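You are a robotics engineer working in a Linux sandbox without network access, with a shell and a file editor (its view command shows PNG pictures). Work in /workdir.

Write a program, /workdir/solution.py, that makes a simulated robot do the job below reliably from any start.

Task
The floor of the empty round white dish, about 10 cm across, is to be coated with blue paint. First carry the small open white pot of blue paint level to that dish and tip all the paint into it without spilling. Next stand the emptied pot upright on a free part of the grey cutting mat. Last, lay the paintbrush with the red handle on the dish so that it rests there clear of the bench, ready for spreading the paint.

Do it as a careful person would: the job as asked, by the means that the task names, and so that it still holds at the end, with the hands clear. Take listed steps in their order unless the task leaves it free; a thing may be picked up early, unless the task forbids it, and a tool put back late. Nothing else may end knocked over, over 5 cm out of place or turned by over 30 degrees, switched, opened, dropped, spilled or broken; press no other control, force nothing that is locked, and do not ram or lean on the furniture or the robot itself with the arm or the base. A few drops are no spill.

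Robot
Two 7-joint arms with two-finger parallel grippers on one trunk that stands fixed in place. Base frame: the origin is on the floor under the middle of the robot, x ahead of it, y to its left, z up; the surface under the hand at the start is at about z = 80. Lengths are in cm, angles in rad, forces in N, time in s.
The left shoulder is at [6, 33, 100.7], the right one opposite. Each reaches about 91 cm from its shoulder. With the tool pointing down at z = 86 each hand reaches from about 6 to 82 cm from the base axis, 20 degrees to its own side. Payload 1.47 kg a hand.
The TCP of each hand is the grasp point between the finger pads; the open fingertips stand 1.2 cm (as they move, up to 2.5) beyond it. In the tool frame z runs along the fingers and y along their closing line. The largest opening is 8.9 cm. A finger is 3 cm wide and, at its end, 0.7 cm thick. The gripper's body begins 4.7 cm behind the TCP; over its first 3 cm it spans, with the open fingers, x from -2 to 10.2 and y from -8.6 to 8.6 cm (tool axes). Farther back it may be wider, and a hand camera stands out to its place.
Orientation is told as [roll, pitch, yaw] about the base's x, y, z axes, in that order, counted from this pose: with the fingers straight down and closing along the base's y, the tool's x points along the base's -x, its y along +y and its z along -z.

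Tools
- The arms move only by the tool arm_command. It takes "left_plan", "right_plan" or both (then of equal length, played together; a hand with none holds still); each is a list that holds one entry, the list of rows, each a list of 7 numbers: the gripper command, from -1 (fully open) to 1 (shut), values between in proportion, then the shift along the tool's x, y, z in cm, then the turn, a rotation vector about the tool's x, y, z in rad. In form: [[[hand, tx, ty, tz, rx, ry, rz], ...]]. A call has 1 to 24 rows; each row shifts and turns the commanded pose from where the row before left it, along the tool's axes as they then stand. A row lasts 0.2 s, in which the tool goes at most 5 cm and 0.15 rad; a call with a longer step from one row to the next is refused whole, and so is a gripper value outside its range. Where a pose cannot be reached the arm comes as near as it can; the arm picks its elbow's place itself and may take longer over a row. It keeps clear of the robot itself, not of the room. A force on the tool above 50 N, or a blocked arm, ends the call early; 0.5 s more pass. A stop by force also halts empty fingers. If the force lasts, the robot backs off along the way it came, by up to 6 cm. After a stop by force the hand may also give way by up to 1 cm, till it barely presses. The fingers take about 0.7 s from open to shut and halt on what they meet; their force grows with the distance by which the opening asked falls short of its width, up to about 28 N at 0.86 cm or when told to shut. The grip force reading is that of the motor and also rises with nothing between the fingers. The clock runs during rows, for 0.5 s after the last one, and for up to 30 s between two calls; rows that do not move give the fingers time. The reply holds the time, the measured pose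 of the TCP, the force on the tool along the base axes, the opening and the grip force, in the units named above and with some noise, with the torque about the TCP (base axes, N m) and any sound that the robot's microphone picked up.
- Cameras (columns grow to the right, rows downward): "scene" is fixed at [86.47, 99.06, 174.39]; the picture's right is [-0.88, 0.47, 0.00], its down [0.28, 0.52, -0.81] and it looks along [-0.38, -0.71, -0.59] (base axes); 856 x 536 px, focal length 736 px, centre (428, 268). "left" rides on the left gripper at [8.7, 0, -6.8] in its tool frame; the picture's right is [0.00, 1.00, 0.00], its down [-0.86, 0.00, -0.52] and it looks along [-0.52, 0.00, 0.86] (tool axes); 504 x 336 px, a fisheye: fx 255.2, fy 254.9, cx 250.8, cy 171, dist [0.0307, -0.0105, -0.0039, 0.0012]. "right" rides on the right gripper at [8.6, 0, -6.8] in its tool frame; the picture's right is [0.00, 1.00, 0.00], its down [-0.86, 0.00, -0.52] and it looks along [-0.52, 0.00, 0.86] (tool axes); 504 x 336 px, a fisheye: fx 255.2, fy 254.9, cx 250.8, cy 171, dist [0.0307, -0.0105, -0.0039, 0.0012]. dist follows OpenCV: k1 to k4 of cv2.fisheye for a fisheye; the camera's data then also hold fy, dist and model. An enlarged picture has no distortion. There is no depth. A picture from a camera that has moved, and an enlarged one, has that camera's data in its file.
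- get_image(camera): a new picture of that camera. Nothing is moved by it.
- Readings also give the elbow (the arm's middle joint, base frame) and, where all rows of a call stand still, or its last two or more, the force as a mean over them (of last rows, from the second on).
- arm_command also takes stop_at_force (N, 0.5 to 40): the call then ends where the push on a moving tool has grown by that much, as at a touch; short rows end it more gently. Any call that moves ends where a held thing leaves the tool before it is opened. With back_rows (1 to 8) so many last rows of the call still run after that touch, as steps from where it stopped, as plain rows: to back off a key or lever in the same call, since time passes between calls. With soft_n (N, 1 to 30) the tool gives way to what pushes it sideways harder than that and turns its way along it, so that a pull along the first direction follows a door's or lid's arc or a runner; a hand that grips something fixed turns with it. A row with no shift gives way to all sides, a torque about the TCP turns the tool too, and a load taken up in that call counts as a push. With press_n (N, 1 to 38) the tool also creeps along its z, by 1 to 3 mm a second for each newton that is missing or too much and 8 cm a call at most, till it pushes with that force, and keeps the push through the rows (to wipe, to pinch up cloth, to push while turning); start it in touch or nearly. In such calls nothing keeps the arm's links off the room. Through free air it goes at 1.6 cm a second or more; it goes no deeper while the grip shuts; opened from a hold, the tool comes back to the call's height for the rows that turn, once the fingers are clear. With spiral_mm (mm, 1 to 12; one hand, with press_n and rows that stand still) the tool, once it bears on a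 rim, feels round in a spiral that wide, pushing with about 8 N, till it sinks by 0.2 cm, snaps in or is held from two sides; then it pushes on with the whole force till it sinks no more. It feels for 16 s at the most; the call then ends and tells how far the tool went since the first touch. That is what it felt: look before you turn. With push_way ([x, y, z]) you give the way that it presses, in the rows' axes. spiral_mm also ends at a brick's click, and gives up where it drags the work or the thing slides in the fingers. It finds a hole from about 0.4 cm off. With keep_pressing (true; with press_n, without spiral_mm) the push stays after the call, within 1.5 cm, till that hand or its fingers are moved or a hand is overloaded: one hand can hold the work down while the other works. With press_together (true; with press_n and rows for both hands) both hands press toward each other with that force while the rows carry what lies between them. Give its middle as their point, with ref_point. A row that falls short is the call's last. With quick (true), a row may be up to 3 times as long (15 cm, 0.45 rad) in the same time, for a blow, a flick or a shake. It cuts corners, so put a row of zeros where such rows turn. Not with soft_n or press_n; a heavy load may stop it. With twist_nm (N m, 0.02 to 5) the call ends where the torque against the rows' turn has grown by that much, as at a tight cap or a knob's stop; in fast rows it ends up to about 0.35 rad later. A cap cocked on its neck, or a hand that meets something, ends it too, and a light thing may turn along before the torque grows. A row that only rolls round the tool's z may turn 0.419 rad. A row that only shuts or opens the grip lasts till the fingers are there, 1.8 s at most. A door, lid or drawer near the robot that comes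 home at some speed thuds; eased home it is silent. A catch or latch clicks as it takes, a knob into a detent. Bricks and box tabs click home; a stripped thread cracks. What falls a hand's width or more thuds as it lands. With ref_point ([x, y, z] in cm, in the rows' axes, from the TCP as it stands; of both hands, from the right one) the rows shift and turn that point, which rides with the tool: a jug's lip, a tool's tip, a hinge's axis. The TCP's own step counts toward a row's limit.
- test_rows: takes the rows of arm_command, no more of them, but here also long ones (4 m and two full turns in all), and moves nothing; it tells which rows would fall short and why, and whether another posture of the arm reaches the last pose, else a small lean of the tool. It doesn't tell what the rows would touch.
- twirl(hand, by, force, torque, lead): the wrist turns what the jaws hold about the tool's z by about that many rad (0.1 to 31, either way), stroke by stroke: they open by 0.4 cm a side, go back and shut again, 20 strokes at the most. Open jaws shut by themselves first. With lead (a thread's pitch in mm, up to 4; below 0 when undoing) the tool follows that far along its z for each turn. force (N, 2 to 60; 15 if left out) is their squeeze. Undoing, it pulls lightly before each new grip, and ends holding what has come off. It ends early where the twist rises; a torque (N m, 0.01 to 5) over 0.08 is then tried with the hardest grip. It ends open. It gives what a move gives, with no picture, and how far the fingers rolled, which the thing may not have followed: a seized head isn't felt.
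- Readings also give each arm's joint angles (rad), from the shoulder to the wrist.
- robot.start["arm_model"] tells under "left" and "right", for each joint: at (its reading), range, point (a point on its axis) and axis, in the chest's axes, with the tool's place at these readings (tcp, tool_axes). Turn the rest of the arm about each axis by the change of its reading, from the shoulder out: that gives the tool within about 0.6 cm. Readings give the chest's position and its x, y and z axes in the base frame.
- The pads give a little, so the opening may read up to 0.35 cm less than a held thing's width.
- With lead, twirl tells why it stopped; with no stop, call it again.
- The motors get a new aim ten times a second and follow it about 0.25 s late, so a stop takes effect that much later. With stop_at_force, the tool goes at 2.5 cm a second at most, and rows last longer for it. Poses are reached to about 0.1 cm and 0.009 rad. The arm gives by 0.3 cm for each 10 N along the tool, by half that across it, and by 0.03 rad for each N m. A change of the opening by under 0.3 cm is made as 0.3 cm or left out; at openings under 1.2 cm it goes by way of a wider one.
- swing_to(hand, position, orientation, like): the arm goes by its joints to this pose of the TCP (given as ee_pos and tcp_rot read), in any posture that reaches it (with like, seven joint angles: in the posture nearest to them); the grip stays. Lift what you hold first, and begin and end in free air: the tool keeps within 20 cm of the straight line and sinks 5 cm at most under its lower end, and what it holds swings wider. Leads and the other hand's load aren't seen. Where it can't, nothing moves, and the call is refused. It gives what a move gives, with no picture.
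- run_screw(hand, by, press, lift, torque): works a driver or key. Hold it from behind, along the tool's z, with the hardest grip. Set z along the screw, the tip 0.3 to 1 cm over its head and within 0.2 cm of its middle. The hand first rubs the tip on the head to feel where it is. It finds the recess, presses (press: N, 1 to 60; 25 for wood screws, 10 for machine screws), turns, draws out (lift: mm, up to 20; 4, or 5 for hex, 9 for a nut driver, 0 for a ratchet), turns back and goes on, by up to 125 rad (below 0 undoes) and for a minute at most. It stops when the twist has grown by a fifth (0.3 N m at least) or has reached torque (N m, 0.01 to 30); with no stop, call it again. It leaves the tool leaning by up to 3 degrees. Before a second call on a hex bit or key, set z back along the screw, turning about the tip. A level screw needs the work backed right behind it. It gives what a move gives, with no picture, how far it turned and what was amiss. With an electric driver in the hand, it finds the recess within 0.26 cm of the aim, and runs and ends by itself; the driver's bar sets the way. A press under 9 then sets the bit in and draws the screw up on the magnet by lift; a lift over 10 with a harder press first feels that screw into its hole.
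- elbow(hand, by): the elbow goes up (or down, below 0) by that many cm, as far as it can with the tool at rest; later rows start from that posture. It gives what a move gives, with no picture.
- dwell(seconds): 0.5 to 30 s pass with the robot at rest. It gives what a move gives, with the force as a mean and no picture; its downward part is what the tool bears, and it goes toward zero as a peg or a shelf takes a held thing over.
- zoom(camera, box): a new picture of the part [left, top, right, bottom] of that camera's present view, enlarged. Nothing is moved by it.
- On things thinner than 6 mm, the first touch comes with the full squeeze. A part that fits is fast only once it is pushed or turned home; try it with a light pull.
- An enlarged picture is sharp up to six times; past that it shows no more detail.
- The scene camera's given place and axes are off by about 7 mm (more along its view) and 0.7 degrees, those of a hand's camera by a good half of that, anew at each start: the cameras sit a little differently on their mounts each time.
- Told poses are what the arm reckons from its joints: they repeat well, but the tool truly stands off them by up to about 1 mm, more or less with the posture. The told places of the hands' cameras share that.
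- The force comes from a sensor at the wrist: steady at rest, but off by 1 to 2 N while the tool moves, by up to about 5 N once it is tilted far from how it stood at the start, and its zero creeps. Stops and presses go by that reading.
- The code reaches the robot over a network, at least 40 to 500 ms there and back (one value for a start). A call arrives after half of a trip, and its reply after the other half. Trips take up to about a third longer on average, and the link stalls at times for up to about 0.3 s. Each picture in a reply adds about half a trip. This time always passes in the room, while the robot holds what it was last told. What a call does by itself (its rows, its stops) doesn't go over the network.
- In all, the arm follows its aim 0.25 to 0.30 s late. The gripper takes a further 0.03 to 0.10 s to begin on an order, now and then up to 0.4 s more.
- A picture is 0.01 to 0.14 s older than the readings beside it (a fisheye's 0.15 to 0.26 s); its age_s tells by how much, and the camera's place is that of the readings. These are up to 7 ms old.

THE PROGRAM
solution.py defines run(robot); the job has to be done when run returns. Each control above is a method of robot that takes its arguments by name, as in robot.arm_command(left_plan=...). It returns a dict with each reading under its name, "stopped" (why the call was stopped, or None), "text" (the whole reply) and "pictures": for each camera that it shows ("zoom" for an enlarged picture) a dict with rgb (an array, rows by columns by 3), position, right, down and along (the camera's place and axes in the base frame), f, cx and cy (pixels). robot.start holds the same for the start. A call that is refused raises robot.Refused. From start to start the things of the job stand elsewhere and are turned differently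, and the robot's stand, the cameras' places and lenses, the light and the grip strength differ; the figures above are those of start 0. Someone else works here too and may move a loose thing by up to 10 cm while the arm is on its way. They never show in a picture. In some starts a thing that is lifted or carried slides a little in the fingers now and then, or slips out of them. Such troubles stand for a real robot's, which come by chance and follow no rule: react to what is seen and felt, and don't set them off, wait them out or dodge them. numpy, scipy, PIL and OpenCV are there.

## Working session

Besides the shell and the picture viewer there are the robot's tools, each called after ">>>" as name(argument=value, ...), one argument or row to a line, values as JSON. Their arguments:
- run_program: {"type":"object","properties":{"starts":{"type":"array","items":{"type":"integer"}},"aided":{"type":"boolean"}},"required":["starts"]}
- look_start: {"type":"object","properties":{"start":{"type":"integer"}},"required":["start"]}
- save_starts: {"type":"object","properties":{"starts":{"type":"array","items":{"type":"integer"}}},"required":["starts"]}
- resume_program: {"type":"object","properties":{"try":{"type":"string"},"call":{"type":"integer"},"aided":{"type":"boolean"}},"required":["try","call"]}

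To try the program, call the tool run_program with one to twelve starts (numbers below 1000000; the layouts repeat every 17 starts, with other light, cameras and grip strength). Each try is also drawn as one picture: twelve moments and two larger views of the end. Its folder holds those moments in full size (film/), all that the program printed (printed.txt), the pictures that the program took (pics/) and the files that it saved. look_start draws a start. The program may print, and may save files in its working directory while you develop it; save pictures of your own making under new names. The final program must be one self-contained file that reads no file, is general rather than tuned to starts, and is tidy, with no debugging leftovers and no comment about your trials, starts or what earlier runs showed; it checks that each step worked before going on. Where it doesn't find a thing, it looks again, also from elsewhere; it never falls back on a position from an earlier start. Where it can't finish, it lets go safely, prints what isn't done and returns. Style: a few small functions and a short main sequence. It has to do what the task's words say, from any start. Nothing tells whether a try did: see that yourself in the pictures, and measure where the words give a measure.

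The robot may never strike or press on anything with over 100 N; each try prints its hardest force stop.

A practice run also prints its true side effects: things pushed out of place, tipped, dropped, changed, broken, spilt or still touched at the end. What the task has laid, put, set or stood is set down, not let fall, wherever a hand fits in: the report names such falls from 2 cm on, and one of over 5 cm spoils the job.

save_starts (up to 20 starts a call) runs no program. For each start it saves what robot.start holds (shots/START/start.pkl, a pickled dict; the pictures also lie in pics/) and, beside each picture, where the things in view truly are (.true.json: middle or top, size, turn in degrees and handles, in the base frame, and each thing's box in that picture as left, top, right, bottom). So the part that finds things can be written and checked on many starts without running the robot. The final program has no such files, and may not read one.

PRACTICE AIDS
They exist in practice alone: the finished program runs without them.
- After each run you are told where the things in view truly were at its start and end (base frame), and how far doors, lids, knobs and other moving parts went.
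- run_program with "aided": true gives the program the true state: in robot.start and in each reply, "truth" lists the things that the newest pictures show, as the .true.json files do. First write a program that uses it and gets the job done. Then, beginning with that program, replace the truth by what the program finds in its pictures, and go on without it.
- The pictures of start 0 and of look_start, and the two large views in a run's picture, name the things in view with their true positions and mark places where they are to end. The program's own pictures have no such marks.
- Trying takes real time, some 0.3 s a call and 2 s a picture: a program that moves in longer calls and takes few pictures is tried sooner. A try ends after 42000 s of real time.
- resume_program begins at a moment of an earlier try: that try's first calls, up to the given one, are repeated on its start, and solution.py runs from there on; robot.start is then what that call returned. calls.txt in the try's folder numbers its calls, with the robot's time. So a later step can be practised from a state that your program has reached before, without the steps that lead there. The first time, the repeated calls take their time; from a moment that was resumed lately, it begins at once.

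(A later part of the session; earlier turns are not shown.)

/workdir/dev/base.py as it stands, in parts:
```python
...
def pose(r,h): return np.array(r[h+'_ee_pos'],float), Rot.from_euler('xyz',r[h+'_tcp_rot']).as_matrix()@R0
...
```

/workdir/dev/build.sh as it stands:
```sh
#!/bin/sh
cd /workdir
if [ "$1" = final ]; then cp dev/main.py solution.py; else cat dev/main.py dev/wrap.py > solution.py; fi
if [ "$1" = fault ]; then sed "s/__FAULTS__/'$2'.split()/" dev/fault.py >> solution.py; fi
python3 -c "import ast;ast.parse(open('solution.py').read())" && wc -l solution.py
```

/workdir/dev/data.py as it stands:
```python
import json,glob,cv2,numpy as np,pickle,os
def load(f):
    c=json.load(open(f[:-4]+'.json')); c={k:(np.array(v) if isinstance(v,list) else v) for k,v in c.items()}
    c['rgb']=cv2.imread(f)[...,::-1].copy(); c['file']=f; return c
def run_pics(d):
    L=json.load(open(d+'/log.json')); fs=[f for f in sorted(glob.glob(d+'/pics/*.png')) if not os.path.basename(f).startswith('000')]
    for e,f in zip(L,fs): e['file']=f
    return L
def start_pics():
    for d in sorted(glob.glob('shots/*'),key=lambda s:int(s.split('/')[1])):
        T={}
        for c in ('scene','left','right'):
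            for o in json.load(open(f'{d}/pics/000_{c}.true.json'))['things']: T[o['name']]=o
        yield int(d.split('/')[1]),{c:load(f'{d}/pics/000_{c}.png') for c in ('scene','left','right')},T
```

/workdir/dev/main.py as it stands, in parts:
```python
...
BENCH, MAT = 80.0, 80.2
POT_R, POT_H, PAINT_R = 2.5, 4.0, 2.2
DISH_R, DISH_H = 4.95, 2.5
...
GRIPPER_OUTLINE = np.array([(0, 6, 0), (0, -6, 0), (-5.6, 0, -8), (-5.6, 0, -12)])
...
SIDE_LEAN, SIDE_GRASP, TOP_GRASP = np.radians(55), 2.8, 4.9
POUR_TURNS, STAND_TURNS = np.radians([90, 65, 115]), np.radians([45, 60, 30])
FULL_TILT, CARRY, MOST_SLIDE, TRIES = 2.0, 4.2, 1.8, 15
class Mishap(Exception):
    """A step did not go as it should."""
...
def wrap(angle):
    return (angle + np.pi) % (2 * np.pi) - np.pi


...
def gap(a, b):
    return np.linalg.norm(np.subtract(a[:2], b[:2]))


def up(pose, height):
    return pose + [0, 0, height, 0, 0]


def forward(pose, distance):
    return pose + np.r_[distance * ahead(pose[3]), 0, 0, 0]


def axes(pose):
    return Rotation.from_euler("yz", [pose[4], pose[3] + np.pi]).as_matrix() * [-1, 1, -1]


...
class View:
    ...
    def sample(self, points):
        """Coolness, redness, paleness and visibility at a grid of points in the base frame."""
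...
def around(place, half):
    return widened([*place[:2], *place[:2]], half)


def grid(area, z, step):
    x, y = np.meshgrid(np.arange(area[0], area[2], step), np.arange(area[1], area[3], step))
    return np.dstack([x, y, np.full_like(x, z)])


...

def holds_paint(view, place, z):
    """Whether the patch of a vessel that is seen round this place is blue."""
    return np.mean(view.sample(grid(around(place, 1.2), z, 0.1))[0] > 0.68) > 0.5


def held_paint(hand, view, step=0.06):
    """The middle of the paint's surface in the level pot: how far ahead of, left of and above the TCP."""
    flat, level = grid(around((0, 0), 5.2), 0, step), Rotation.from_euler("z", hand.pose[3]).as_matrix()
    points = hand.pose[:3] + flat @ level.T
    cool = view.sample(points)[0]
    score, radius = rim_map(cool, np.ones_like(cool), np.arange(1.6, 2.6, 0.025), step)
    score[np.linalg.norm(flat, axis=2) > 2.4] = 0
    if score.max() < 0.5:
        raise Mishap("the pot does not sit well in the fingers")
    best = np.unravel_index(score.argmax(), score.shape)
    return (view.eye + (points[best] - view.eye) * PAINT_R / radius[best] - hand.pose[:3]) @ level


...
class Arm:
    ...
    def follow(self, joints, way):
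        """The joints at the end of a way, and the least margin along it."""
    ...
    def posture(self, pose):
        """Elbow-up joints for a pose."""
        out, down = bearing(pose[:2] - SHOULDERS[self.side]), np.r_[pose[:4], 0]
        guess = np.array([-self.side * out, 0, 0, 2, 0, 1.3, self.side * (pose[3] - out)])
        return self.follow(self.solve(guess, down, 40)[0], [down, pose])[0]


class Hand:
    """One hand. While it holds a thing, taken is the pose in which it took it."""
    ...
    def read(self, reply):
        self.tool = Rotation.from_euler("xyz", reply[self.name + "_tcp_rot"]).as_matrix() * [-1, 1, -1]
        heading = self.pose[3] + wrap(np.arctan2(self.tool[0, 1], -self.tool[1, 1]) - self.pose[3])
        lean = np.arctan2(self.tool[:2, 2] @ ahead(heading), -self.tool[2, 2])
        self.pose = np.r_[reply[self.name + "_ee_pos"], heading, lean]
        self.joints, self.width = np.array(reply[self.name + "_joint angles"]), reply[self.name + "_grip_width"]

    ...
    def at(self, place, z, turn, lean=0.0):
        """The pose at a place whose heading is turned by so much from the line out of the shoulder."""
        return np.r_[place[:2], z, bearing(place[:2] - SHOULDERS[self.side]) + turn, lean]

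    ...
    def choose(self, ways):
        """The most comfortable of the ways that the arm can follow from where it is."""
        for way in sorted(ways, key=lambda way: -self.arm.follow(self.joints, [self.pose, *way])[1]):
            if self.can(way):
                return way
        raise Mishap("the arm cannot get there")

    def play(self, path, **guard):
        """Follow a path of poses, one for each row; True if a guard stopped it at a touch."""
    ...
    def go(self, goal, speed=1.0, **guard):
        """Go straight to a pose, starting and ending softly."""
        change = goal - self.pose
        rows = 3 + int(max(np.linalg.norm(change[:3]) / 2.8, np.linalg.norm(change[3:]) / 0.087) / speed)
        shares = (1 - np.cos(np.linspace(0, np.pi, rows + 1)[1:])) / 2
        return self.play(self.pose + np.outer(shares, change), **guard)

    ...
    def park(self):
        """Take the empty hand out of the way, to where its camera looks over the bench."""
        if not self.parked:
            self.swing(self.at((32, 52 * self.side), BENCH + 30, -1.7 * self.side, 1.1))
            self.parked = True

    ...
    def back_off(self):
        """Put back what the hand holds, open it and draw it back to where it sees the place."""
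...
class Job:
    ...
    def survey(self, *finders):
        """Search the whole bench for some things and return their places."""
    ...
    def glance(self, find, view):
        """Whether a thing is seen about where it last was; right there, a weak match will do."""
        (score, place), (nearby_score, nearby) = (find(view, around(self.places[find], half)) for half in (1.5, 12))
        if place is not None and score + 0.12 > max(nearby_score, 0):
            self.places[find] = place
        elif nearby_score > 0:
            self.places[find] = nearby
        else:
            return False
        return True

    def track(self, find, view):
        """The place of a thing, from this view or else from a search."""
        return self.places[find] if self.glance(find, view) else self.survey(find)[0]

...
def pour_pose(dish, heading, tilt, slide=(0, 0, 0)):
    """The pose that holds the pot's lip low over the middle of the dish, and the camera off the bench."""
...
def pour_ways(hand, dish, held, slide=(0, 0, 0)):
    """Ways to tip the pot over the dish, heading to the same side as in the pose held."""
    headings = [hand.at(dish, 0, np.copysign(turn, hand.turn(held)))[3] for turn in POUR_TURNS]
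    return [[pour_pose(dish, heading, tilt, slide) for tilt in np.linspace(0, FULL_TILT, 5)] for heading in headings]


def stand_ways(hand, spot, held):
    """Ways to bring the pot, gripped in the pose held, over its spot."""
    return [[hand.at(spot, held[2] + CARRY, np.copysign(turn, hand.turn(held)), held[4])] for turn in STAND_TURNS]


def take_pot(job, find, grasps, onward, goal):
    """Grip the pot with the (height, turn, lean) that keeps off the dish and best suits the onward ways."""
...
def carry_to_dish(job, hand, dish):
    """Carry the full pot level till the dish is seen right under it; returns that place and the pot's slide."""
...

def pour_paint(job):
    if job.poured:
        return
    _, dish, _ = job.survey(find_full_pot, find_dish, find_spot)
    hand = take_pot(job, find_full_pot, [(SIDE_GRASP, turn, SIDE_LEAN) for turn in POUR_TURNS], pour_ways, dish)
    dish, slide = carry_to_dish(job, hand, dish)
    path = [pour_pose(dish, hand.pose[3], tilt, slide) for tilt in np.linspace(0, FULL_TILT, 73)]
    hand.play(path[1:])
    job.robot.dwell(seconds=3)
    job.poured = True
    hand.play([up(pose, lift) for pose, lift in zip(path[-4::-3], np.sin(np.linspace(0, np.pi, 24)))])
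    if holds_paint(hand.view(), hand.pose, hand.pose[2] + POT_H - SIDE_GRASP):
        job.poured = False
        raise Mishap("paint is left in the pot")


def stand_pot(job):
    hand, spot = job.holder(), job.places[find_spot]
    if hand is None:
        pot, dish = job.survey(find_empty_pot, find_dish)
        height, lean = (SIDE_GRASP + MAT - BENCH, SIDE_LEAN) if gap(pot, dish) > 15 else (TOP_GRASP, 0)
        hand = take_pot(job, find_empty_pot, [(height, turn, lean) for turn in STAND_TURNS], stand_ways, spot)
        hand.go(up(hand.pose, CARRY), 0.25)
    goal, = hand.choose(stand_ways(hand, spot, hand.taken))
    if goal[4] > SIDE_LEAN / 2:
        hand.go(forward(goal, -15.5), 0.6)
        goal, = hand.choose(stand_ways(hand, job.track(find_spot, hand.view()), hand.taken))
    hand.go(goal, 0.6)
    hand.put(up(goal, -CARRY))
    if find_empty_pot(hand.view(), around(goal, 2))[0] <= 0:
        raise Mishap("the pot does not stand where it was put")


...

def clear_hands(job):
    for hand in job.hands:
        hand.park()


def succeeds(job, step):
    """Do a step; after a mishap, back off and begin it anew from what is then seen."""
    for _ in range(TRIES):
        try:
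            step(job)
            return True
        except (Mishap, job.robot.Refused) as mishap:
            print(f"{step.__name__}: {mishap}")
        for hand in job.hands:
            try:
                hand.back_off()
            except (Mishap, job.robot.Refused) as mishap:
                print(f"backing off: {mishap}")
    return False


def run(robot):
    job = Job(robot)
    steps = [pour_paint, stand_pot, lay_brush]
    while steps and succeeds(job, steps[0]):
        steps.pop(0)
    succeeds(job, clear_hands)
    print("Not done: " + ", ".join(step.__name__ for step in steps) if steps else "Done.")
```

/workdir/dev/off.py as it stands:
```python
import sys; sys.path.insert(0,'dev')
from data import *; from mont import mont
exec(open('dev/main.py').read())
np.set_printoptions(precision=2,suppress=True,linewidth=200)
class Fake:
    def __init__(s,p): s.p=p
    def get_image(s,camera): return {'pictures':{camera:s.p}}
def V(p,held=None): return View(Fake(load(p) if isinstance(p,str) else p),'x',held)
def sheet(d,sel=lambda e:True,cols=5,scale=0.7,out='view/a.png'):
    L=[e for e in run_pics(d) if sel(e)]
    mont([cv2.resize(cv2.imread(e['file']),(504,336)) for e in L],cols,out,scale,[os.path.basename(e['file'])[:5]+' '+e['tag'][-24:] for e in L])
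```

View /workdir/view/a.png

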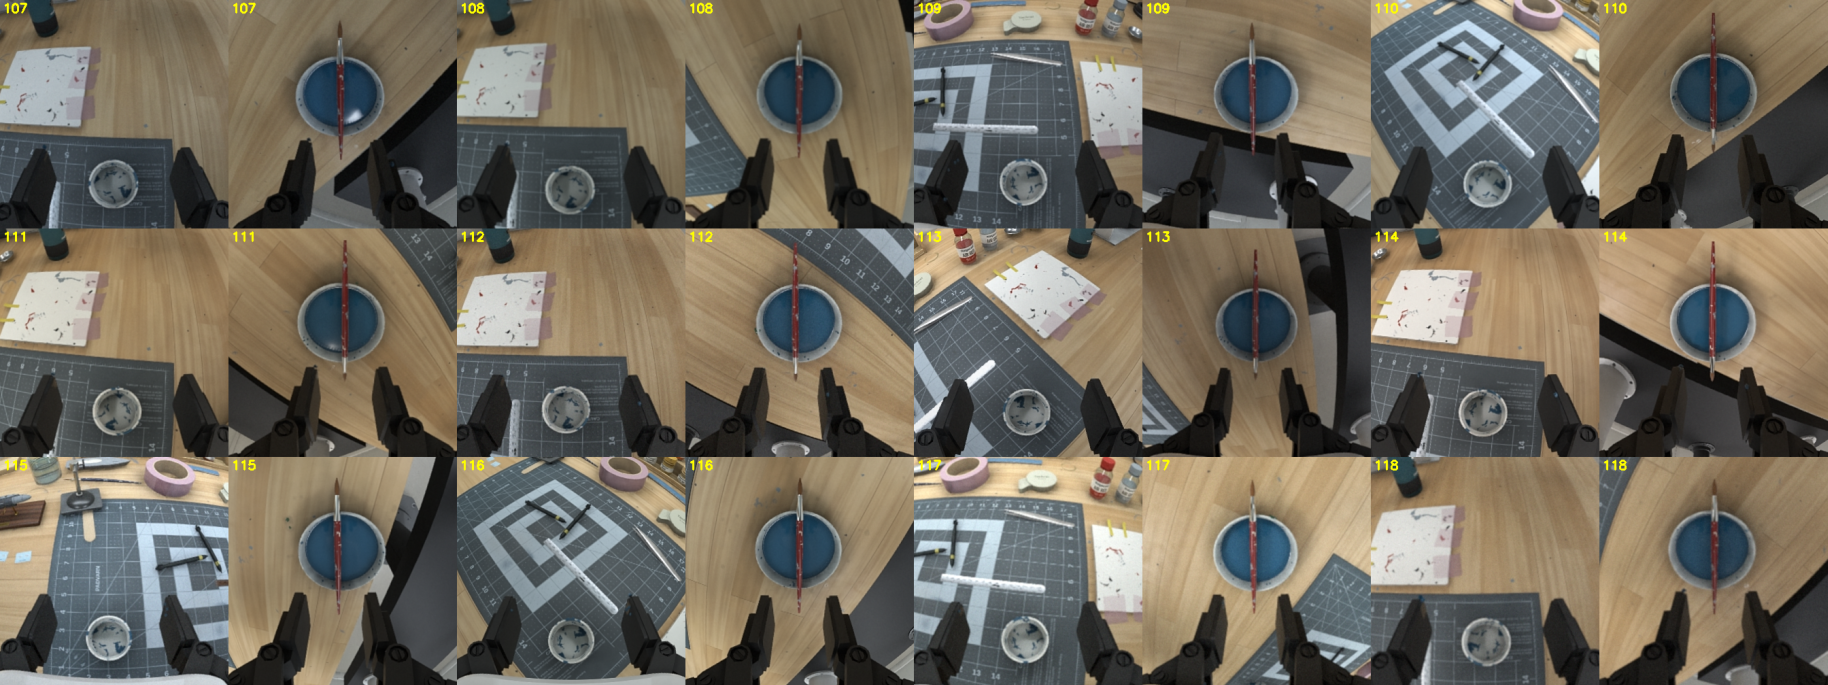

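```bash
cd /workdir; cat > /tmp/a.py <<'E'
exec(open('dev/off.py').read())
import pickle
from multiprocessing import Pool
class R: pass
S=[(n,T) for n,_,T in start_pics() if n<17]
def best(hands,pot,dish,grasps,onward,goal):
    out=[]
    for hand,(height,turn,lean),sense in itertools.product(hands,grasps,(1,-1)):
        grasp=hand.at(pot,BENCH+height,sense*turn,lean); outline=grasp[:3]+GRIPPER_OUTLINE@axes(grasp).T
        if all(gap(c,dish)>DISH_R+3 or c[2]>BENCH+DISH_H+2 for c in outline):
            for w in onward(hand,goal,grasp):
                way=[up(grasp,14),grasp,*w]; out.append(hand.arm.follow(hand.arm.posture(way[0]),way)[1])
    return max(out,default=-9)
def one(a):
    n,T=a; r=R(); r.start=pickle.load(open(f'shots/{n}/start.pkl','rb')); hands=[Hand(r,'right'),Hand(r,'left')]
    pot,dish=(np.array(T[k]['centre'][:2]) for k in ('blue paint pot','white dish')); m=T['cutting mat']; spot=np.array((m.get('top') or m['centre'])[:2])+[-8,-16]
    u=(pot-dish)/gap(pot,dish); w=(spot-dish)/gap(spot,dish)
    full=[best(hands,dish+d*u,dish,[(SIDE_GRASP,t,SIDE_LEAN) for t in POUR_TURNS],pour_ways,dish) for d in (7.6,9,11,13)]
    emp=[best(hands,dish+d*w,dish,[(TOP_GRASP,t,0) if d<15 else (3,t,SIDE_LEAN) for t in STAND_TURNS],stand_ways,spot) for d in (0,8,14,15.5,19)]
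    return n,np.array(full),np.array(emp)
with Pool(6) as p:
    for x in p.map(one,S): print(*x)
E
OMP_NUM_THREADS=1 python3 /tmp/a.py
```

```text
0 [-0.1  -0.1  -0.08  0.25] [0.6  0.76 0.76 0.58 0.64]
1 [0.65 0.56 0.75 0.65] [0.7  0.7  0.7  0.79 0.84]
2 [0.24 0.34 0.35 0.37] [0.45 0.64 0.81 0.7  0.68]
3 [0.33 0.34 0.44 0.47] [0.63 0.63 0.63 0.71 0.72]
4 [0.16 0.16 0.16 0.45] [0.85 0.85 0.86 0.61 0.68]
5 [0.24 0.25 0.36 0.38] [0.71 0.82 0.86 0.7  0.69]
6 [0.49 0.43 0.46 0.56] [0.89 0.89 0.9  0.64 0.63]
7 [-9.    0.28  0.31  0.41] [0.4  0.61 0.78 0.63 0.62]
8 [0.23 0.21 0.29 0.29] [0.44 0.59 0.73 0.77 0.77]
9 [0.34 0.26 0.2  0.52] [0.81 0.81 0.82 0.73 0.79]
10 [0.31 0.56 0.49 0.43] [0.9  0.9  0.9  0.67 0.71]
11 [0.31 0.32 0.33 0.39] [0.42 0.64 0.83 0.69 0.67]
12 [0.21 0.22 0.29 0.34] [0.7  0.8  0.81 0.72 0.71]
13 [0.14 0.14 0.14 0.32] [0.38 0.62 0.81 0.77 0.75]
14 [0.31 0.31 0.31 0.31] [0.5  0.7  0.87 0.76 0.75]
15 [0.41 0.42 0.43 0.49] [0.15 0.49 0.61 0.85 0.83]
16 [0.49 0.48 0.46 0.68] [0.89 0.89 0.9  0.63 0.63]
```

```bash
cd /workdir; cat > /tmp/p.py <<'E'
s=open('dev/main.py').read()
def rep(a,b):
    global s
    assert s.count(a)==1,(s.count(a),a)
    s=s.replace(a,b)
def between(a,b,new):
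    global s
    i=s.index(a); j=s.index(b,i)
    s=s[:i]+new+s[j:]
between('def clear_hands(job):','def run(robot):','''def clear_hands(job):
    for hand in job.hands:
        hand.back_off()
        hand.park()


def succeeds(job, step):
    """Do a step; after a mishap, back off and begin it anew from what is then seen."""
    for attempt in range(TRIES):
        try:
            for hand in job.hands if attempt else []:
                hand.back_off()
            step(job)
            return True
        except (Mishap, job.robot.Refused) as mishap:
            print(f"{step.__name__}: {mishap}")
    return False


''')
open('dev/main.py','w').write(s)
E
python3 /tmp/p.py
cat > /tmp/a.py <<'E'
exec(open('dev/off.py').read())
import pickle
from multiprocessing import Pool
class R: pass
S=[(n,T) for n,_,T in start_pics() if n<17]
M=np.array([(T['cutting mat'].get('top') or T['cutting mat']['centre'])[:2] for _,T in S])
REL={k:np.array([T[k]['centre'][:2] for _,T in S])-M for k in ('blue paint pot','white dish','red paintbrush')}
for k,v in REL.items(): print(k,v.min(0),v.max(0))
r=R(); r.start=pickle.load(open('shots/0/start.pkl','rb')); hands=[Hand(r,'right'),Hand(r,'left')]
def one(seed):
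    g=np.random.default_rng(seed); m=np.array([g.choice([64,69,74]),g.choice([-5,0,5])])
    while True:
        pot,dish,brush=(m+g.uniform(v.min(0)-1.5,v.max(0)+1.5) for v in REL.values())
        if gap(pot,dish)>12.5 and gap(dish,brush)>17: break
    spot=m+[-8,-16]; out=[]
    for hand,turn,sense in itertools.product(hands,POUR_TURNS,(1,-1)):
        grasp=hand.at(pot,BENCH+SIDE_GRASP,sense*turn,SIDE_LEAN); outline=grasp[:3]+GRIPPER_OUTLINE@axes(grasp).T
        if all(gap(c,dish)>DISH_R+3 or c[2]>BENCH+DISH_H+2 for c in outline):
            for w in pour_ways(hand,dish,grasp):
                way=[up(grasp,14),grasp,*w]; j,c=hand.arm.follow(hand.arm.posture(way[0]),way); out.append((c,hand,grasp,w,j))
    if not out: return seed,pot,dish,m,-9,-9,-9,-9
    c,hand,grasp,w,j=max(out,key=lambda o:o[0])
    st=[(hand.arm.follow(j,[w[-1],w[0],s[0]])[1],s[0]) for s in stand_ways(hand,spot,grasp)]; c2,goal=max(st,key=lambda o:o[0])
    c3=hand.arm.follow(j,[w[-1],w[0],forward(goal,-15.5),goal])[1]
    yaw=g.uniform(-3.14,3.14); b=[]
    for hand,flip in itertools.product(hands,(0,np.pi)):
        turn=wrap(yaw+flip-hand.at(brush,0,0)[3]); gr=hand.at(brush,82.5,turn); way=[up(gr,16),gr,hand.at(dish,85,turn)]
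        b.append(hand.arm.follow(hand.arm.posture(way[0]),way)[1])
    return seed,pot,dish,m,c,c2,c3,max(b)
with Pool(8) as p: X=p.map(one,range(240))
A=np.array([x[4:] for x in X]); print(np.percentile(A,[0,2,5,10,50],axis=0))
for x in X:
    if min(x[4:])<0.05: print(x[0],x[1].round(0),x[2].round(0),x[3],np.round(x[4:],2))
E
OMP_NUM_THREADS=1 timeout 570 python3 /tmp/a.py; nproc
```

```text
blue paint pot [-39.6 -38.8] [-20.5   0.9]
white dish [-38.6 -19.6] [-22.1  20.7]
red paintbrush [-33.8   1.7] [-17.5  44.7]
[[-1.   -1.   -1.05 -1.  ]
 [ 0.01  0.02  0.02  0.15]
 [ 0.11  0.15  0.15  0.24]
 [ 0.25  0.23  0.23  0.31]
 [ 0.46  0.52  0.52  0.57]]
5 [ 52. -26.] [51. 22.] [74  5] [-1.   -1.   -1.05  0.45]
23 [ 37. -30.] [26. 12.] [64  5] [0.   0.03 0.03 0.66]
59 [ 41. -32.] [36. 18.] [74  0] [0.01 0.21 0.21 0.49]
64 [ 39. -32.] [35. 21.] [69  5] [-0.39 -0.19 -0.19  0.33]
106 [ 32. -22.] [30. 11.] [69  5] [ 0.25 -0.03 -0.03  0.24]
121 [ 31. -31.] [24. 13.] [64  0] [0.05 0.12 0.12 0.23]
146 [ 49. -32.] [35. 25.] [74  5] [-0.52 -0.52 -0.52  0.64]
182 [ 38. -17.] [ 53. -23.] [74 -5] [ 0.43  0.52  0.52 -1.  ]
192 [ 46. -40.] [36. 21.] [74  0] [-0.34 -0.13 -0.13  0.54]
235 [ 34. -37.] [36. 18.] [74  0] [0.04 0.19 0.19 0.48]
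2
```

```bash
cd /workdir; sed -i 's/itertools.product(hands,POUR_TURNS,(1,-1))/itertools.product(hands,np.radians([90,65,115,30]),(1,-1))/; s/X=p.map(one,range(240))/X=p.map(one,[5,23,59,64,106,121,146,182,192,235]+list(range(240,300)))/; s/Pool(8)/Pool(2)/; s/if min(x\[4:\])<0.05/if min(x[4:])<0.05 or x[0]<240/' /tmp/a.py; time OMP_NUM_THREADS=1 timeout 570 python3 /tmp/a.py
cat > /tmp/b.py <<'E'
exec(open('dev/off.py').read())
for n,_,T in start_pics():
    if n<17:
        m=np.array((T['cutting mat'].get('top') or T['cutting mat']['centre'])[:2]); P=[np.array(T[k]['centre'][:2]) for k in ('blue paint pot','white dish','red paintbrush')]
        print(n,m,*[(p-m).round(0) for p in P],round(gap(P[0],P[1])),round(gap(P[1],P[2])))
E
python3 /tmp/b.py
```

```text
blue paint pot [-39.6 -38.8] [-20.5   0.9]
white dish [-38.6 -19.6] [-22.1  20.7]
red paintbrush [-33.8   1.7] [-17.5  44.7]
[[-1.   -1.   -1.05 -1.  ]
 [-0.26 -0.2  -0.2   0.12]
 [ 0.02  0.    0.    0.2 ]
 [ 0.16  0.12  0.12  0.3 ]
 [ 0.41  0.44  0.43  0.54]]
5 [ 52. -26.] [51. 22.] [74  5] [-1.   -1.   -1.05  0.45]
23 [ 37. -30.] [26. 12.] [64  5] [0.1  0.18 0.17 0.66]
59 [ 41. -32.] [36. 18.] [74  0] [0.01 0.21 0.21 0.49]
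64 [ 39. -32.] [35. 21.] [69  5] [0.28 0.33 0.33 0.33]
106 [ 32. -22.] [30. 11.] [69  5] [ 0.28 -0.06 -0.06  0.24]
121 [ 31. -31.] [24. 13.] [64  0] [0.05 0.12 0.12 0.23]
146 [ 49. -32.] [35. 25.] [74  5] [-0.19 -0.1  -0.1   0.64]
182 [ 38. -17.] [ 53. -23.] [74 -5] [ 0.43  0.52  0.52 -1.  ]
192 [ 46. -40.] [36. 21.] [74  0] [0.04 0.12 0.12 0.54]
235 [ 34. -37.] [36. 18.] [74  0] [0.19 0.11 0.11 0.48]
275 [ 41. -34.] [25. 22.] [64  5] [-0.31 -0.26 -0.26  0.11]
0 [64. -5.] [-26. -24.] [-39.  10.] [-34.  36.] 37 26
1 [74.  0.] [-37. -24.] [-24.  -3.] [-26.  45.] 24 48
2 [69.  0.] [-22. -25.] [-38. -12.] [-28.  16.] 21 30
3 [74.  5.] [-39.  -8.] [-37.   8.] [-32.  24.] 17 17
4 [69.  0.] [-28. -10.] [-38.   8.] [-18.  31.] 21 30
5 [69.  0.] [-34. -12.] [-35.  21.] [-31.  41.] 33 21
6 [69. -5.] [-39. -20.] [-28.   8.] [-18.  22.] 30 18
7 [69. -5.] [-24. -15.] [-37. -11.] [-23.  20.] 13 33
8 [64.  0.] [-35. -32.] [-36.  -9.] [-30.  41.] 23 51
9 [69.  5.] [-40. -15.] [-26. -12.] [-21.  20.] 14 33
10 [69. -5.] [-37. -15.] [-22.  -3.] [-24.  31.] 19 34
11 [69.  0.] [-20. -37.] [-37. -15.] [-24.   2.] 28 21
12 [69.  5.] [-37.   1.] [-37.  17.] [-26.  43.] 16 28
13 [69.  5.] [-22. -14.] [-38. -20.] [-28.  24.] 17 45
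14 [64.  0.] [-21. -39.] [-31. -12.] [-19.  38.] 29 51
15 [69.  5.] [-27.  -1.] [-25.  20.] [-30.  42.] 21 23
16 [69. -5.] [-31. -13.] [-28.   5.] [-25.  22.] 18 17
real	0m35.233s
user	1m9.183s
sys	0m0.095s
```

```bash
cd /workdir; cat > /tmp/p.py <<'E'
s=open('dev/main.py').read()
def rep(a,b):
    global s
    assert s.count(a)==1,(s.count(a),a)
    s=s.replace(a,b)
def between(a,b,new):
    global s
    i=s.index(a); j=s.index(b,i)
    s=s[:i]+new+s[j:]
between('def holds_paint(view, place, z):','def held_paint','''def holds_paint(hand, view):
    """Whether the inside of the level pot in the hand is blue."""
    cool = view.sample(grid(around(hand.pose, 1.2), hand.pose[2] + POT_H - SIDE_GRASP, 0.1))[0]
    return np.mean(cool > 0.68) > 0.5


''')
between('def pour_paint(job):','def stand_pot(job):','''def tip_out(job, hand, dish, slide):
    """Tip the pot slowly about its lip, let it drain, right it and draw it back to show the dish."""
    path = [pour_pose(dish, hand.pose[3], tilt, slide) for tilt in np.linspace(0, FULL_TILT, 73)]
    hand.play(path[1:])
    job.robot.dwell(seconds=3)
    job.poured, job.places[find_painted_dish] = True, dish
    hand.play([up(pose, lift) for pose, lift in zip(path[-4::-3], np.sin(np.linspace(0, np.pi, 24)))])
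    hand.go(forward(hand.pose, -4.5), 0.6)


def pour_paint(job):
    if job.poured:
        job.survey(find_painted_dish)
        return
    _, dish, _ = job.survey(find_full_pot, find_dish, find_spot)
    hand = take_pot(job, find_full_pot, [(SIDE_GRASP, turn, SIDE_LEAN) for turn in POUR_TURNS], pour_ways, dish)
    tip_out(job, hand, *carry_to_dish(job, hand, dish))
    view = hand.view()
    if holds_paint(hand, view):
        job.poured = False
        raise Mishap("paint is left in the pot")
    job.track(find_painted_dish, view)


''')
rep('''        (score, place), (nearby_score, nearby) = (find(view, around(self.places[find], half)) for half in (1.5, 12))
        if place is not None and score + 0.12 > max(nearby_score, 0):
            self.places[find] = place
        elif nearby_score > 0:
            self.places[find] = nearby
        else:
            return False
        return True
''','''        score, place = find(view, around(self.places[find], 1.5))
        sights = [(0, None), (score + 0.12, place), find(view, around(self.places[find], 12))]
        _, place = max(sights, key=lambda sight: sight[0])
        if place is not None:
            self.places[find] = place
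        return place is not None
''')
rep('''        goal, = hand.choose(stand_ways(hand, job.track''','''        goal, = hand.choose(stand_ways(hand, job.track''')
rep('''        pot, dish = job.survey(find_empty_pot, find_dish)
''','''        pot, dish = job.survey(find_empty_pot, find_dish)
''')
open('dev/main.py','w').write(s)
E
python3 /tmp/p.py; awk 'length>120' dev/main.py; python3 -m pyflakes dev/main.py 2>&1 | head; dev/build.sh final
```

```text
python3.13: No module named pyflakes
696 solution.py
```

```bash
cd /workdir; cat dev/build.sh; cat dev/main.py | sed -n 1,360p
```

```text
#!/bin/sh
cd /workdir
if [ "$1" = final ]; then cp dev/main.py solution.py; else cat dev/main.py dev/wrap.py > solution.py; fi
if [ "$1" = fault ]; then sed "s/__FAULTS__/'$2'.split()/" dev/fault.py >> solution.py; fi
python3 -c "import ast;ast.parse(open('solution.py').read())" && wc -l solution.py
"""Tip the pot of blue paint into the dish, stand the pot on the mat, lay the brush across the dish.

Lengths are in cm and angles in rad. A pose is [x, y, z, heading, lean] of the TCP: the hand's camera
stands out towards the heading, and lean swings the fingers from straight down towards it.
"""
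import itertools

import cv2
import numpy as np
from scipy.spatial.transform import Rotation

BENCH, MAT = 80.0, 80.2
POT_R, POT_H, PAINT_R = 2.5, 4.0, 2.2
DISH_R, DISH_H = 4.95, 2.5
BRUSH_R, BRUSH_LENGTH, HANDLE = 0.35, 17.4, 12.9
WORK_AREA, MAT_AREA = (15, -62, 70, 62), (48, -30, 75, 30)

OPEN, FINGERTIP = 8.9, 2.5
CAMERA_CORNER = (10.4, 0, -7)
GRIPPER_OUTLINE = np.array([(0, 6, 0), (0, -6, 0), (-5.6, 0, -8), (-5.6, 0, -12)])
SHOULDERS = {1: np.array([6.0, 33.0]), -1: np.array([6.0, -33.0])}

SIDE_LEAN, SIDE_GRASP, TOP_GRASP = np.radians(55), 2.8, 4.9
POUR_TURNS, STAND_TURNS = np.radians([90, 65, 115]), np.radians([45, 60, 30])
FULL_TILT, CARRY, MOST_SLIDE, TRIES = 2.0, 4.2, 1.8, 15


class Mishap(Exception):
    """A step did not go as it should."""


def ramp(value, low, high):
    return np.clip((value - low) / (high - low), 0, 1)


def wrap(angle):
    return (angle + np.pi) % (2 * np.pi) - np.pi


def ahead(heading):
    return np.array([np.cos(heading), np.sin(heading)])


def bearing(vector):
    return np.arctan2(vector[1], vector[0])


def gap(a, b):
    return np.linalg.norm(np.subtract(a[:2], b[:2]))


def up(pose, height):
    return pose + [0, 0, height, 0, 0]


def forward(pose, distance):
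    return pose + np.r_[distance * ahead(pose[3]), 0, 0, 0]


def axes(pose):
    return Rotation.from_euler("yz", [pose[4], pose[3] + np.pi]).as_matrix() * [-1, 1, -1]


# Seeing. Each finder searches an area (x0, y0, x1, y1) and returns (score, place); a score over 0 is a find.

class View:
    """A picture whose colours are log ratios to the bench's wood; the gripper and a held pot are masked."""

    def __init__(self, robot, camera, held_pot=None):
        self.camera = robot.get_image(camera=camera)["pictures"][camera]
        self.eye, self.held_pot = np.array(self.camera["position"]), held_pot
        logs = np.log(self.camera["rgb"].astype(np.float32) + 4)
        lit = logs[::4, ::4][logs[::4, ::4, 1] > min(np.log(45), np.median(logs))]
        warmth = lit[:, 0] - lit[:, 2]
        low, high = np.percentile(warmth, [78, 94])
        red, green, blue = (logs - np.median(lit[(warmth >= low) & (warmth <= high)], 0)).transpose(2, 0, 1)
        black = (blue < -0.55) & (np.abs(blue - red - 0.45) < 0.3)
        black = cv2.morphologyEx(black.astype(np.uint8), cv2.MORPH_OPEN, np.ones((11, 11)))
        seen = 1 - cv2.dilate(black, np.ones((5, 5)))
        self.tones = np.dstack([blue - red, red - green, blue, seen]).astype(np.float32)

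    def sample(self, points):
        """Coolness, redness, paleness and visibility at a grid of points in the base frame."""
        c = self.camera
        x, y, z = np.moveaxis((points - self.eye) @ np.array([c["right"], c["down"], c["along"]]).T, -1, 0)
        scale = 1 / np.maximum(z, 1e-3)
        if "dist" in c:
            off = np.hypot(x, y) + 1e-9
            angle = np.minimum(np.arctan2(off, z), 1.5)
            scale = angle * np.polyval([*c["dist"][::-1], 1], angle ** 2) / off
        u, v = c["cx"] - 0.5 + c["f"] * x * scale, c["cy"] - 0.5 + c.get("fy", c["f"]) * y * scale
        tones = cv2.remap(self.tones, np.float32(u), np.float32(v), cv2.INTER_LINEAR)
        seen = tones[..., 3] > 0.99
        if self.held_pot is not None:
            rays = (points - self.eye) / np.linalg.norm(points - self.eye, axis=2, keepdims=True)
            seen &= np.linalg.norm(np.cross(rays, self.held_pot - self.eye), axis=2) > POT_R + 0.4
        return tones[..., 0].copy(), tones[..., 1].copy(), tones[..., 2].copy(), seen


def widened(area, margin):
    return np.add(area, [-margin, -margin, margin, margin])


def around(place, half):
    return widened([*place[:2], *place[:2]], half)


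def grid(area, z, step):
    x, y = np.meshgrid(np.arange(area[0], area[2], step), np.arange(area[1], area[3], step))
    return np.dstack([x, y, np.full_like(x, z)])


def ring(inner, outer, step):
    """A kernel that averages over a ring, and the direction of each of its cells."""
    n = int(outer / step) + 1
    y, x = np.mgrid[-n:n + 1, -n:n + 1] * step
    cells = (np.hypot(x, y) >= inner) & (np.hypot(x, y) <= outer)
    return cells / cells.sum(), np.arctan2(y, x)


def spread(image, kernel):
    return cv2.filter2D(np.float32(image), -1, kernel, borderType=cv2.BORDER_CONSTANT)


def rim_map(tone, seen, radii, step, least_seen=0.6):
    """For each cell, how much of a circle at which the tone drops lies round it, and that circle's radius."""
    gy, gx = np.gradient(cv2.GaussianBlur(tone, (0, 0), 0.8), step)
    weight = cv2.erode(np.uint8(seen), np.ones((3, 3))) / (np.hypot(gx, gy) + 0.3)
    maps = []
    for radius in radii:
        circle, angle = ring(radius - 0.7 * step, radius + 0.7 * step, step)
        edge = -spread(gx * weight, circle * np.cos(angle)) - spread(gy * weight, circle * np.sin(angle))
        maps.append(edge / np.maximum(spread(seen, circle), least_seen))
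    return np.max(maps, 0), np.take(radii, np.argmax(maps, 0))


def find_vessel(view, area, radius, z, painted, least_seen=0.6, step=0.125):
    """The best match of a round vessel with a thin white rim at height z, and blue inside if painted."""
    points = grid(widened(area, radius + 3), z, step)
    cool, _, pale, seen = view.sample(points)
    radii = np.multiply([0.96, 1, 1.04], radius)
    inside, outside = ring(0, radius, step)[0], ring(radius + 1.2, radius + 2.6, step)[0]
    paint, not_wood = seen * ramp(cool, 0.65, 0.9), seen * ramp(cool, 0.15, 0.3)
    body = np.maximum(not_wood * ramp(pale, -0.05, 0.2), paint)
    shown = np.maximum(spread(seen, inside), least_seen - 0.1)
    score = 0.5 * rim_map(pale, seen, radii, step, least_seen)[0]
    score += 0.3 * rim_map(-pale, seen, radii - 0.5, step, least_seen)[0]
    score += 0.2 * (spread(body, inside) / shown - spread(body, outside))
    score *= spread(not_wood, inside) / shown
    if painted:
        score *= 1.25 * ramp(spread(paint, inside) - 4 * spread(paint, outside), 0, 0.1)
    inner = (slice(int((radius + 3) / step), -int((radius + 3) / step)),) * 2
    return score[inner].max() - 0.43, points[inner].reshape(-1, 3)[score[inner].argmax(), :2]


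def find_dish(view, area):
    return find_vessel(view, area, DISH_R, BENCH + DISH_H, False)


def find_dish_under_pot(view, area):
    return find_vessel(view, area, DISH_R, BENCH + DISH_H, False, 0.22)


def find_painted_dish(view, area):
    return find_vessel(view, area, DISH_R, BENCH + DISH_H, True)


def find_full_pot(view, area):
    return find_vessel(view, area, POT_R, BENCH + POT_H, True)


def find_empty_pot(view, area):
    return find_vessel(view, area, POT_R, MAT + POT_H, False)


def find_handle(view, area, z, step=0.125):
    """Middle and direction of the brush lying at height z, from its red handle, which tapers to the tail."""
    points = grid(widened(area, 9), z + BRUSH_R, step)
    cool, red, _, seen = view.sample(points)
    crimson = cv2.GaussianBlur(seen * (1.5 * red + 0.5 * cool), (0, 0), 0.1 / step)
    joined = cv2.morphologyEx(np.uint8(crimson > 0.12), cv2.MORPH_CLOSE, np.uint8(ring(0, 0.9, step)[0] > 0))
    _, labels, stats, _ = cv2.connectedComponentsWithStats(joined)
    found = [(0, None)]
    for label in np.flatnonzero(stats[1:, cv2.CC_STAT_AREA] * step ** 2 > 2) + 1:
        blob, weight = points[labels == label, :2], np.maximum(crimson[labels == label], 1e-3)
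        centre = np.average(blob, 0, weight)
        along, across = np.linalg.svd((blob - centre) * np.sqrt(weight)[:, None], full_matrices=False)[2]
        reach = (blob - centre) @ along
        if reach.max() > -reach.min():
            along, reach = -along, -reach
        if 0.18 < np.std(blob @ across) < 0.45:
            middle = centre + along * (reach.max() - HANDLE + BRUSH_LENGTH / 2)
            found.append((4 - abs(np.ptp(reach) - HANDLE), np.r_[middle, bearing(along)]))
    return max(found, key=lambda find: find[0])


def find_brush(view, area):
    """The brush on the bench or, failing that, propped on the dish."""
    sight = find_handle(view, area, BENCH)
    return sight if sight[0] > 0 else find_handle(view, area, BENCH + DISH_H)


def depth_inside(mask, step):
    return step * cv2.distanceTransform(np.pad(np.uint8(mask), 1), cv2.DIST_L2, 5)[1:-1, 1:-1]


def find_spot(view, area, step=0.2):
    """A bare patch with room for the pot, in the front part of the grey mat and well inside its edges."""
    points = grid(widened(area, 8), MAT, step)
    *tones, seen = view.sample(points)
    cool, red, pale = (cv2.medianBlur(tone, 5) for tone in tones)
    mat = seen & (np.abs(cool - 0.6) < 0.2) & (np.abs(red + 0.24) < 0.12) & (pale > -0.6)
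    grey = mat & (pale < 0.3)
    if not grey.any():
        return 0, None
    shade = cv2.medianBlur(np.uint8(np.where(grey, pale, np.median(pale[grey])) * 100 + 128), 41) / 100 - 1.28
    bare = cv2.medianBlur(np.uint8(grey & (np.abs(pale - shade - 0.03) < 0.22)), 5)
    whole = cv2.morphologyEx(np.uint8(mat), cv2.MORPH_CLOSE, np.uint8(ring(0, 1.2, step)[0] > 0))
    score = np.minimum(np.minimum(depth_inside(bare, step) - 3.3, depth_inside(whole, step) - 6.8), 1)
    best = np.argmax(score - 0.05 * points[..., 0] - 0.01 * points[..., 1])
    return score.flat[best], points.reshape(-1, 3)[best, :2]


def holds_paint(hand, view):
    """Whether the inside of the level pot in the hand is blue."""
    cool = view.sample(grid(around(hand.pose, 1.2), hand.pose[2] + POT_H - SIDE_GRASP, 0.1))[0]
    return np.mean(cool > 0.68) > 0.5


def held_paint(hand, view, step=0.06):
    """The middle of the paint's surface in the level pot: how far ahead of, left of and above the TCP."""
    flat, level = grid(around((0, 0), 5.2), 0, step), Rotation.from_euler("z", hand.pose[3]).as_matrix()
    points = hand.pose[:3] + flat @ level.T
    cool = view.sample(points)[0]
    score, radius = rim_map(cool, np.ones_like(cool), np.arange(1.6, 2.6, 0.025), step)
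    score[np.linalg.norm(flat, axis=2) > 2.4] = 0
    if score.max() < 0.5:
        raise Mishap("the pot does not sit well in the fingers")
    best = np.unravel_index(score.argmax(), score.shape)
    return (view.eye + (points[best] - view.eye) * PAINT_R / radius[best] - hand.pose[:3]) @ level


# Moving

class Arm:
    """The arm's kinematics, to rate how comfortably it can follow a way of poses."""

    def __init__(self, start, name, side):
        model, self.side = start["arm_model"][name], side
        self.zero, (self.low, self.high) = np.array(model["at"]), np.array(model["range"]).T
        self.pivots, self.spins = np.add(model["point"], start["chest position"]), np.array(model["axis"])
        self.tcp, self.tool = np.add(model["tcp"], start["chest position"]), np.array(model["tool_axes"]).T

    def place(self, joints):
        turn, shift, pivots, spins = np.eye(3), np.zeros(3), [], []
        bends = Rotation.from_rotvec(self.spins * (joints - self.zero)[:, None]).as_matrix()
        for pivot, spin, bend in zip(self.pivots, self.spins, bends):
            pivots.append(turn @ pivot + shift)
            spins.append(turn @ spin)
            turn, shift = turn @ bend, shift + turn @ (pivot - bend @ pivot)
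        return turn @ self.tcp + shift, turn @ self.tool, np.array(pivots), np.array(spins)

    def solve(self, joints, pose, rounds=12):
        """The nearest joints for a pose, and their margin to limits, singularities, robot and bench."""
        for _ in range(rounds):
            tcp, tool, pivots, spins = self.place(joints)
            error = np.r_[(pose[:3] - tcp) / 30, Rotation.from_matrix(axes(pose) @ tool.T).as_rotvec()]
            jacobian = np.vstack([np.cross(spins, tcp - pivots).T / 30, spins.T])
            if np.abs(error).max() < 5e-3:
                posts = np.array([(0, 0), SHOULDERS[self.side], SHOULDERS[-self.side]])
                room = np.linalg.norm(pivots[4:, None, :2] - posts, axis=2) - [13, 11, 18]
                return joints, min(*(joints - self.low), *(self.high - joints), room.min() / 15,
                                   3 * np.linalg.svd(jacobian)[1][-1] - 0.2, (pivots[4, 2] - BENCH - 8) / 10)
            change = jacobian.T @ np.linalg.solve(jacobian @ jacobian.T + 1e-3 * np.eye(6), error)
            joints = joints + change * min(1, 0.4 / np.abs(change).max())
        return joints, -1

    def follow(self, joints, way):
        """The joints at the end of a way, and the least margin along it."""
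        least = np.inf
        for a, b in zip(way, way[1:]):
            for pose in np.linspace(a, b, int(np.abs((b - a) / [5, 5, 5, 0.2, 0.2]).max()) + 2)[1:]:
                joints, margin = self.solve(joints, pose)
                least = min(least, margin)
        return joints, least

    def posture(self, pose):
        """Elbow-up joints for a pose."""
        out, down = bearing(pose[:2] - SHOULDERS[self.side]), np.r_[pose[:4], 0]
        guess = np.array([-self.side * out, 0, 0, 2, 0, 1.3, self.side * (pose[3] - out)])
        return self.follow(self.solve(guess, down, 40)[0], [down, pose])[0]


class Hand:
    """One hand. While it holds a thing, taken is the pose in which it took it."""

    def __init__(self, robot, name):
        self.robot, self.name, self.side = robot, name, 1 if name == "left" else -1
        self.arm = Arm(robot.start, name, self.side)
        self.opening, self.taken, self.parked = OPEN, None, False
        self.pose = self.at(robot.start[name + "_ee_pos"], 0, self.side * robot.start[name + "_joint angles"][6])
        self.read(robot.start)

    def read(self, reply):
        self.tool = Rotation.from_euler("xyz", reply[self.name + "_tcp_rot"]).as_matrix() * [-1, 1, -1]
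        heading = self.pose[3] + wrap(np.arctan2(self.tool[0, 1], -self.tool[1, 1]) - self.pose[3])
        lean = np.arctan2(self.tool[:2, 2] @ ahead(heading), -self.tool[2, 2])
        self.pose = np.r_[reply[self.name + "_ee_pos"], heading, lean]
        self.joints, self.width = np.array(reply[self.name + "_joint angles"]), reply[self.name + "_grip_width"]

    def view(self):
        holds_pot = self.taken is not None and self.width > POT_R
        return View(self.robot, self.name, up(self.pose, POT_H - SIDE_GRASP)[:3] if holds_pot else None)

    def at(self, place, z, turn, lean=0.0):
        """The pose at a place whose heading is turned by so much from the line out of the shoulder."""
        return np.r_[place[:2], z, bearing(place[:2] - SHOULDERS[self.side]) + turn, lean]

    def turn(self, pose):
        return pose[3] - self.at(pose, 0, 0)[3]

    def plan(self, path, openings):
        """The rows that lead through a path of poses, as a call's argument."""
        tcp, tool, rows = self.pose[:3], self.tool, []
        for pose, opening in zip(path, np.broadcast_to(openings, len(path))):
            turn = Rotation.from_matrix(tool.T @ axes(pose)).as_rotvec()
            rows.append(np.r_[np.clip(1 - 2 * opening / OPEN, -1, 1), (pose[:3] - tcp) @ tool, turn].tolist())
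            tcp, tool = pose[:3], axes(pose)
        return {self.name + "_plan": [rows]}

    def can(self, way):
        return "would fall short" not in self.robot.test_rows(**self.plan(way, self.opening))["text"]

    def choose(self, ways):
        """The most comfortable of the ways that the arm can follow from where it is."""
        for way in sorted(ways, key=lambda way: -self.arm.follow(self.joints, [self.pose, *way])[1]):
            if self.can(way):
                return way
        raise Mishap("the arm cannot get there")

    def play(self, path, **guard):
        """Follow a path of poses, one for each row; True if a guard stopped it at a touch."""
        self.parked = False
        for first in range(0, len(path), 24):
            part = path[first:first + 24]
            reply = self.robot.arm_command(**self.plan(part, self.opening), **guard)
            self.read(reply)
            if self.taken is not None and self.width < self.opening + 0.25:
                self.taken = None
                raise Mishap("the thing slipped out of the fingers")
            if reply["stopped"] and guard:
                return True
            if reply["stopped"] or np.abs((self.pose - part[-1]) / [1, 1, 1, 0.1, 0.1]).max() > 0.6:
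                raise Mishap(reply["stopped"] or "the arm fell short")
        return False

    def go(self, goal, speed=1.0, **guard):
        """Go straight to a pose, starting and ending softly."""
        change = goal - self.pose
        rows = 3 + int(max(np.linalg.norm(change[:3]) / 2.8, np.linalg.norm(change[3:]) / 0.087) / speed)
```

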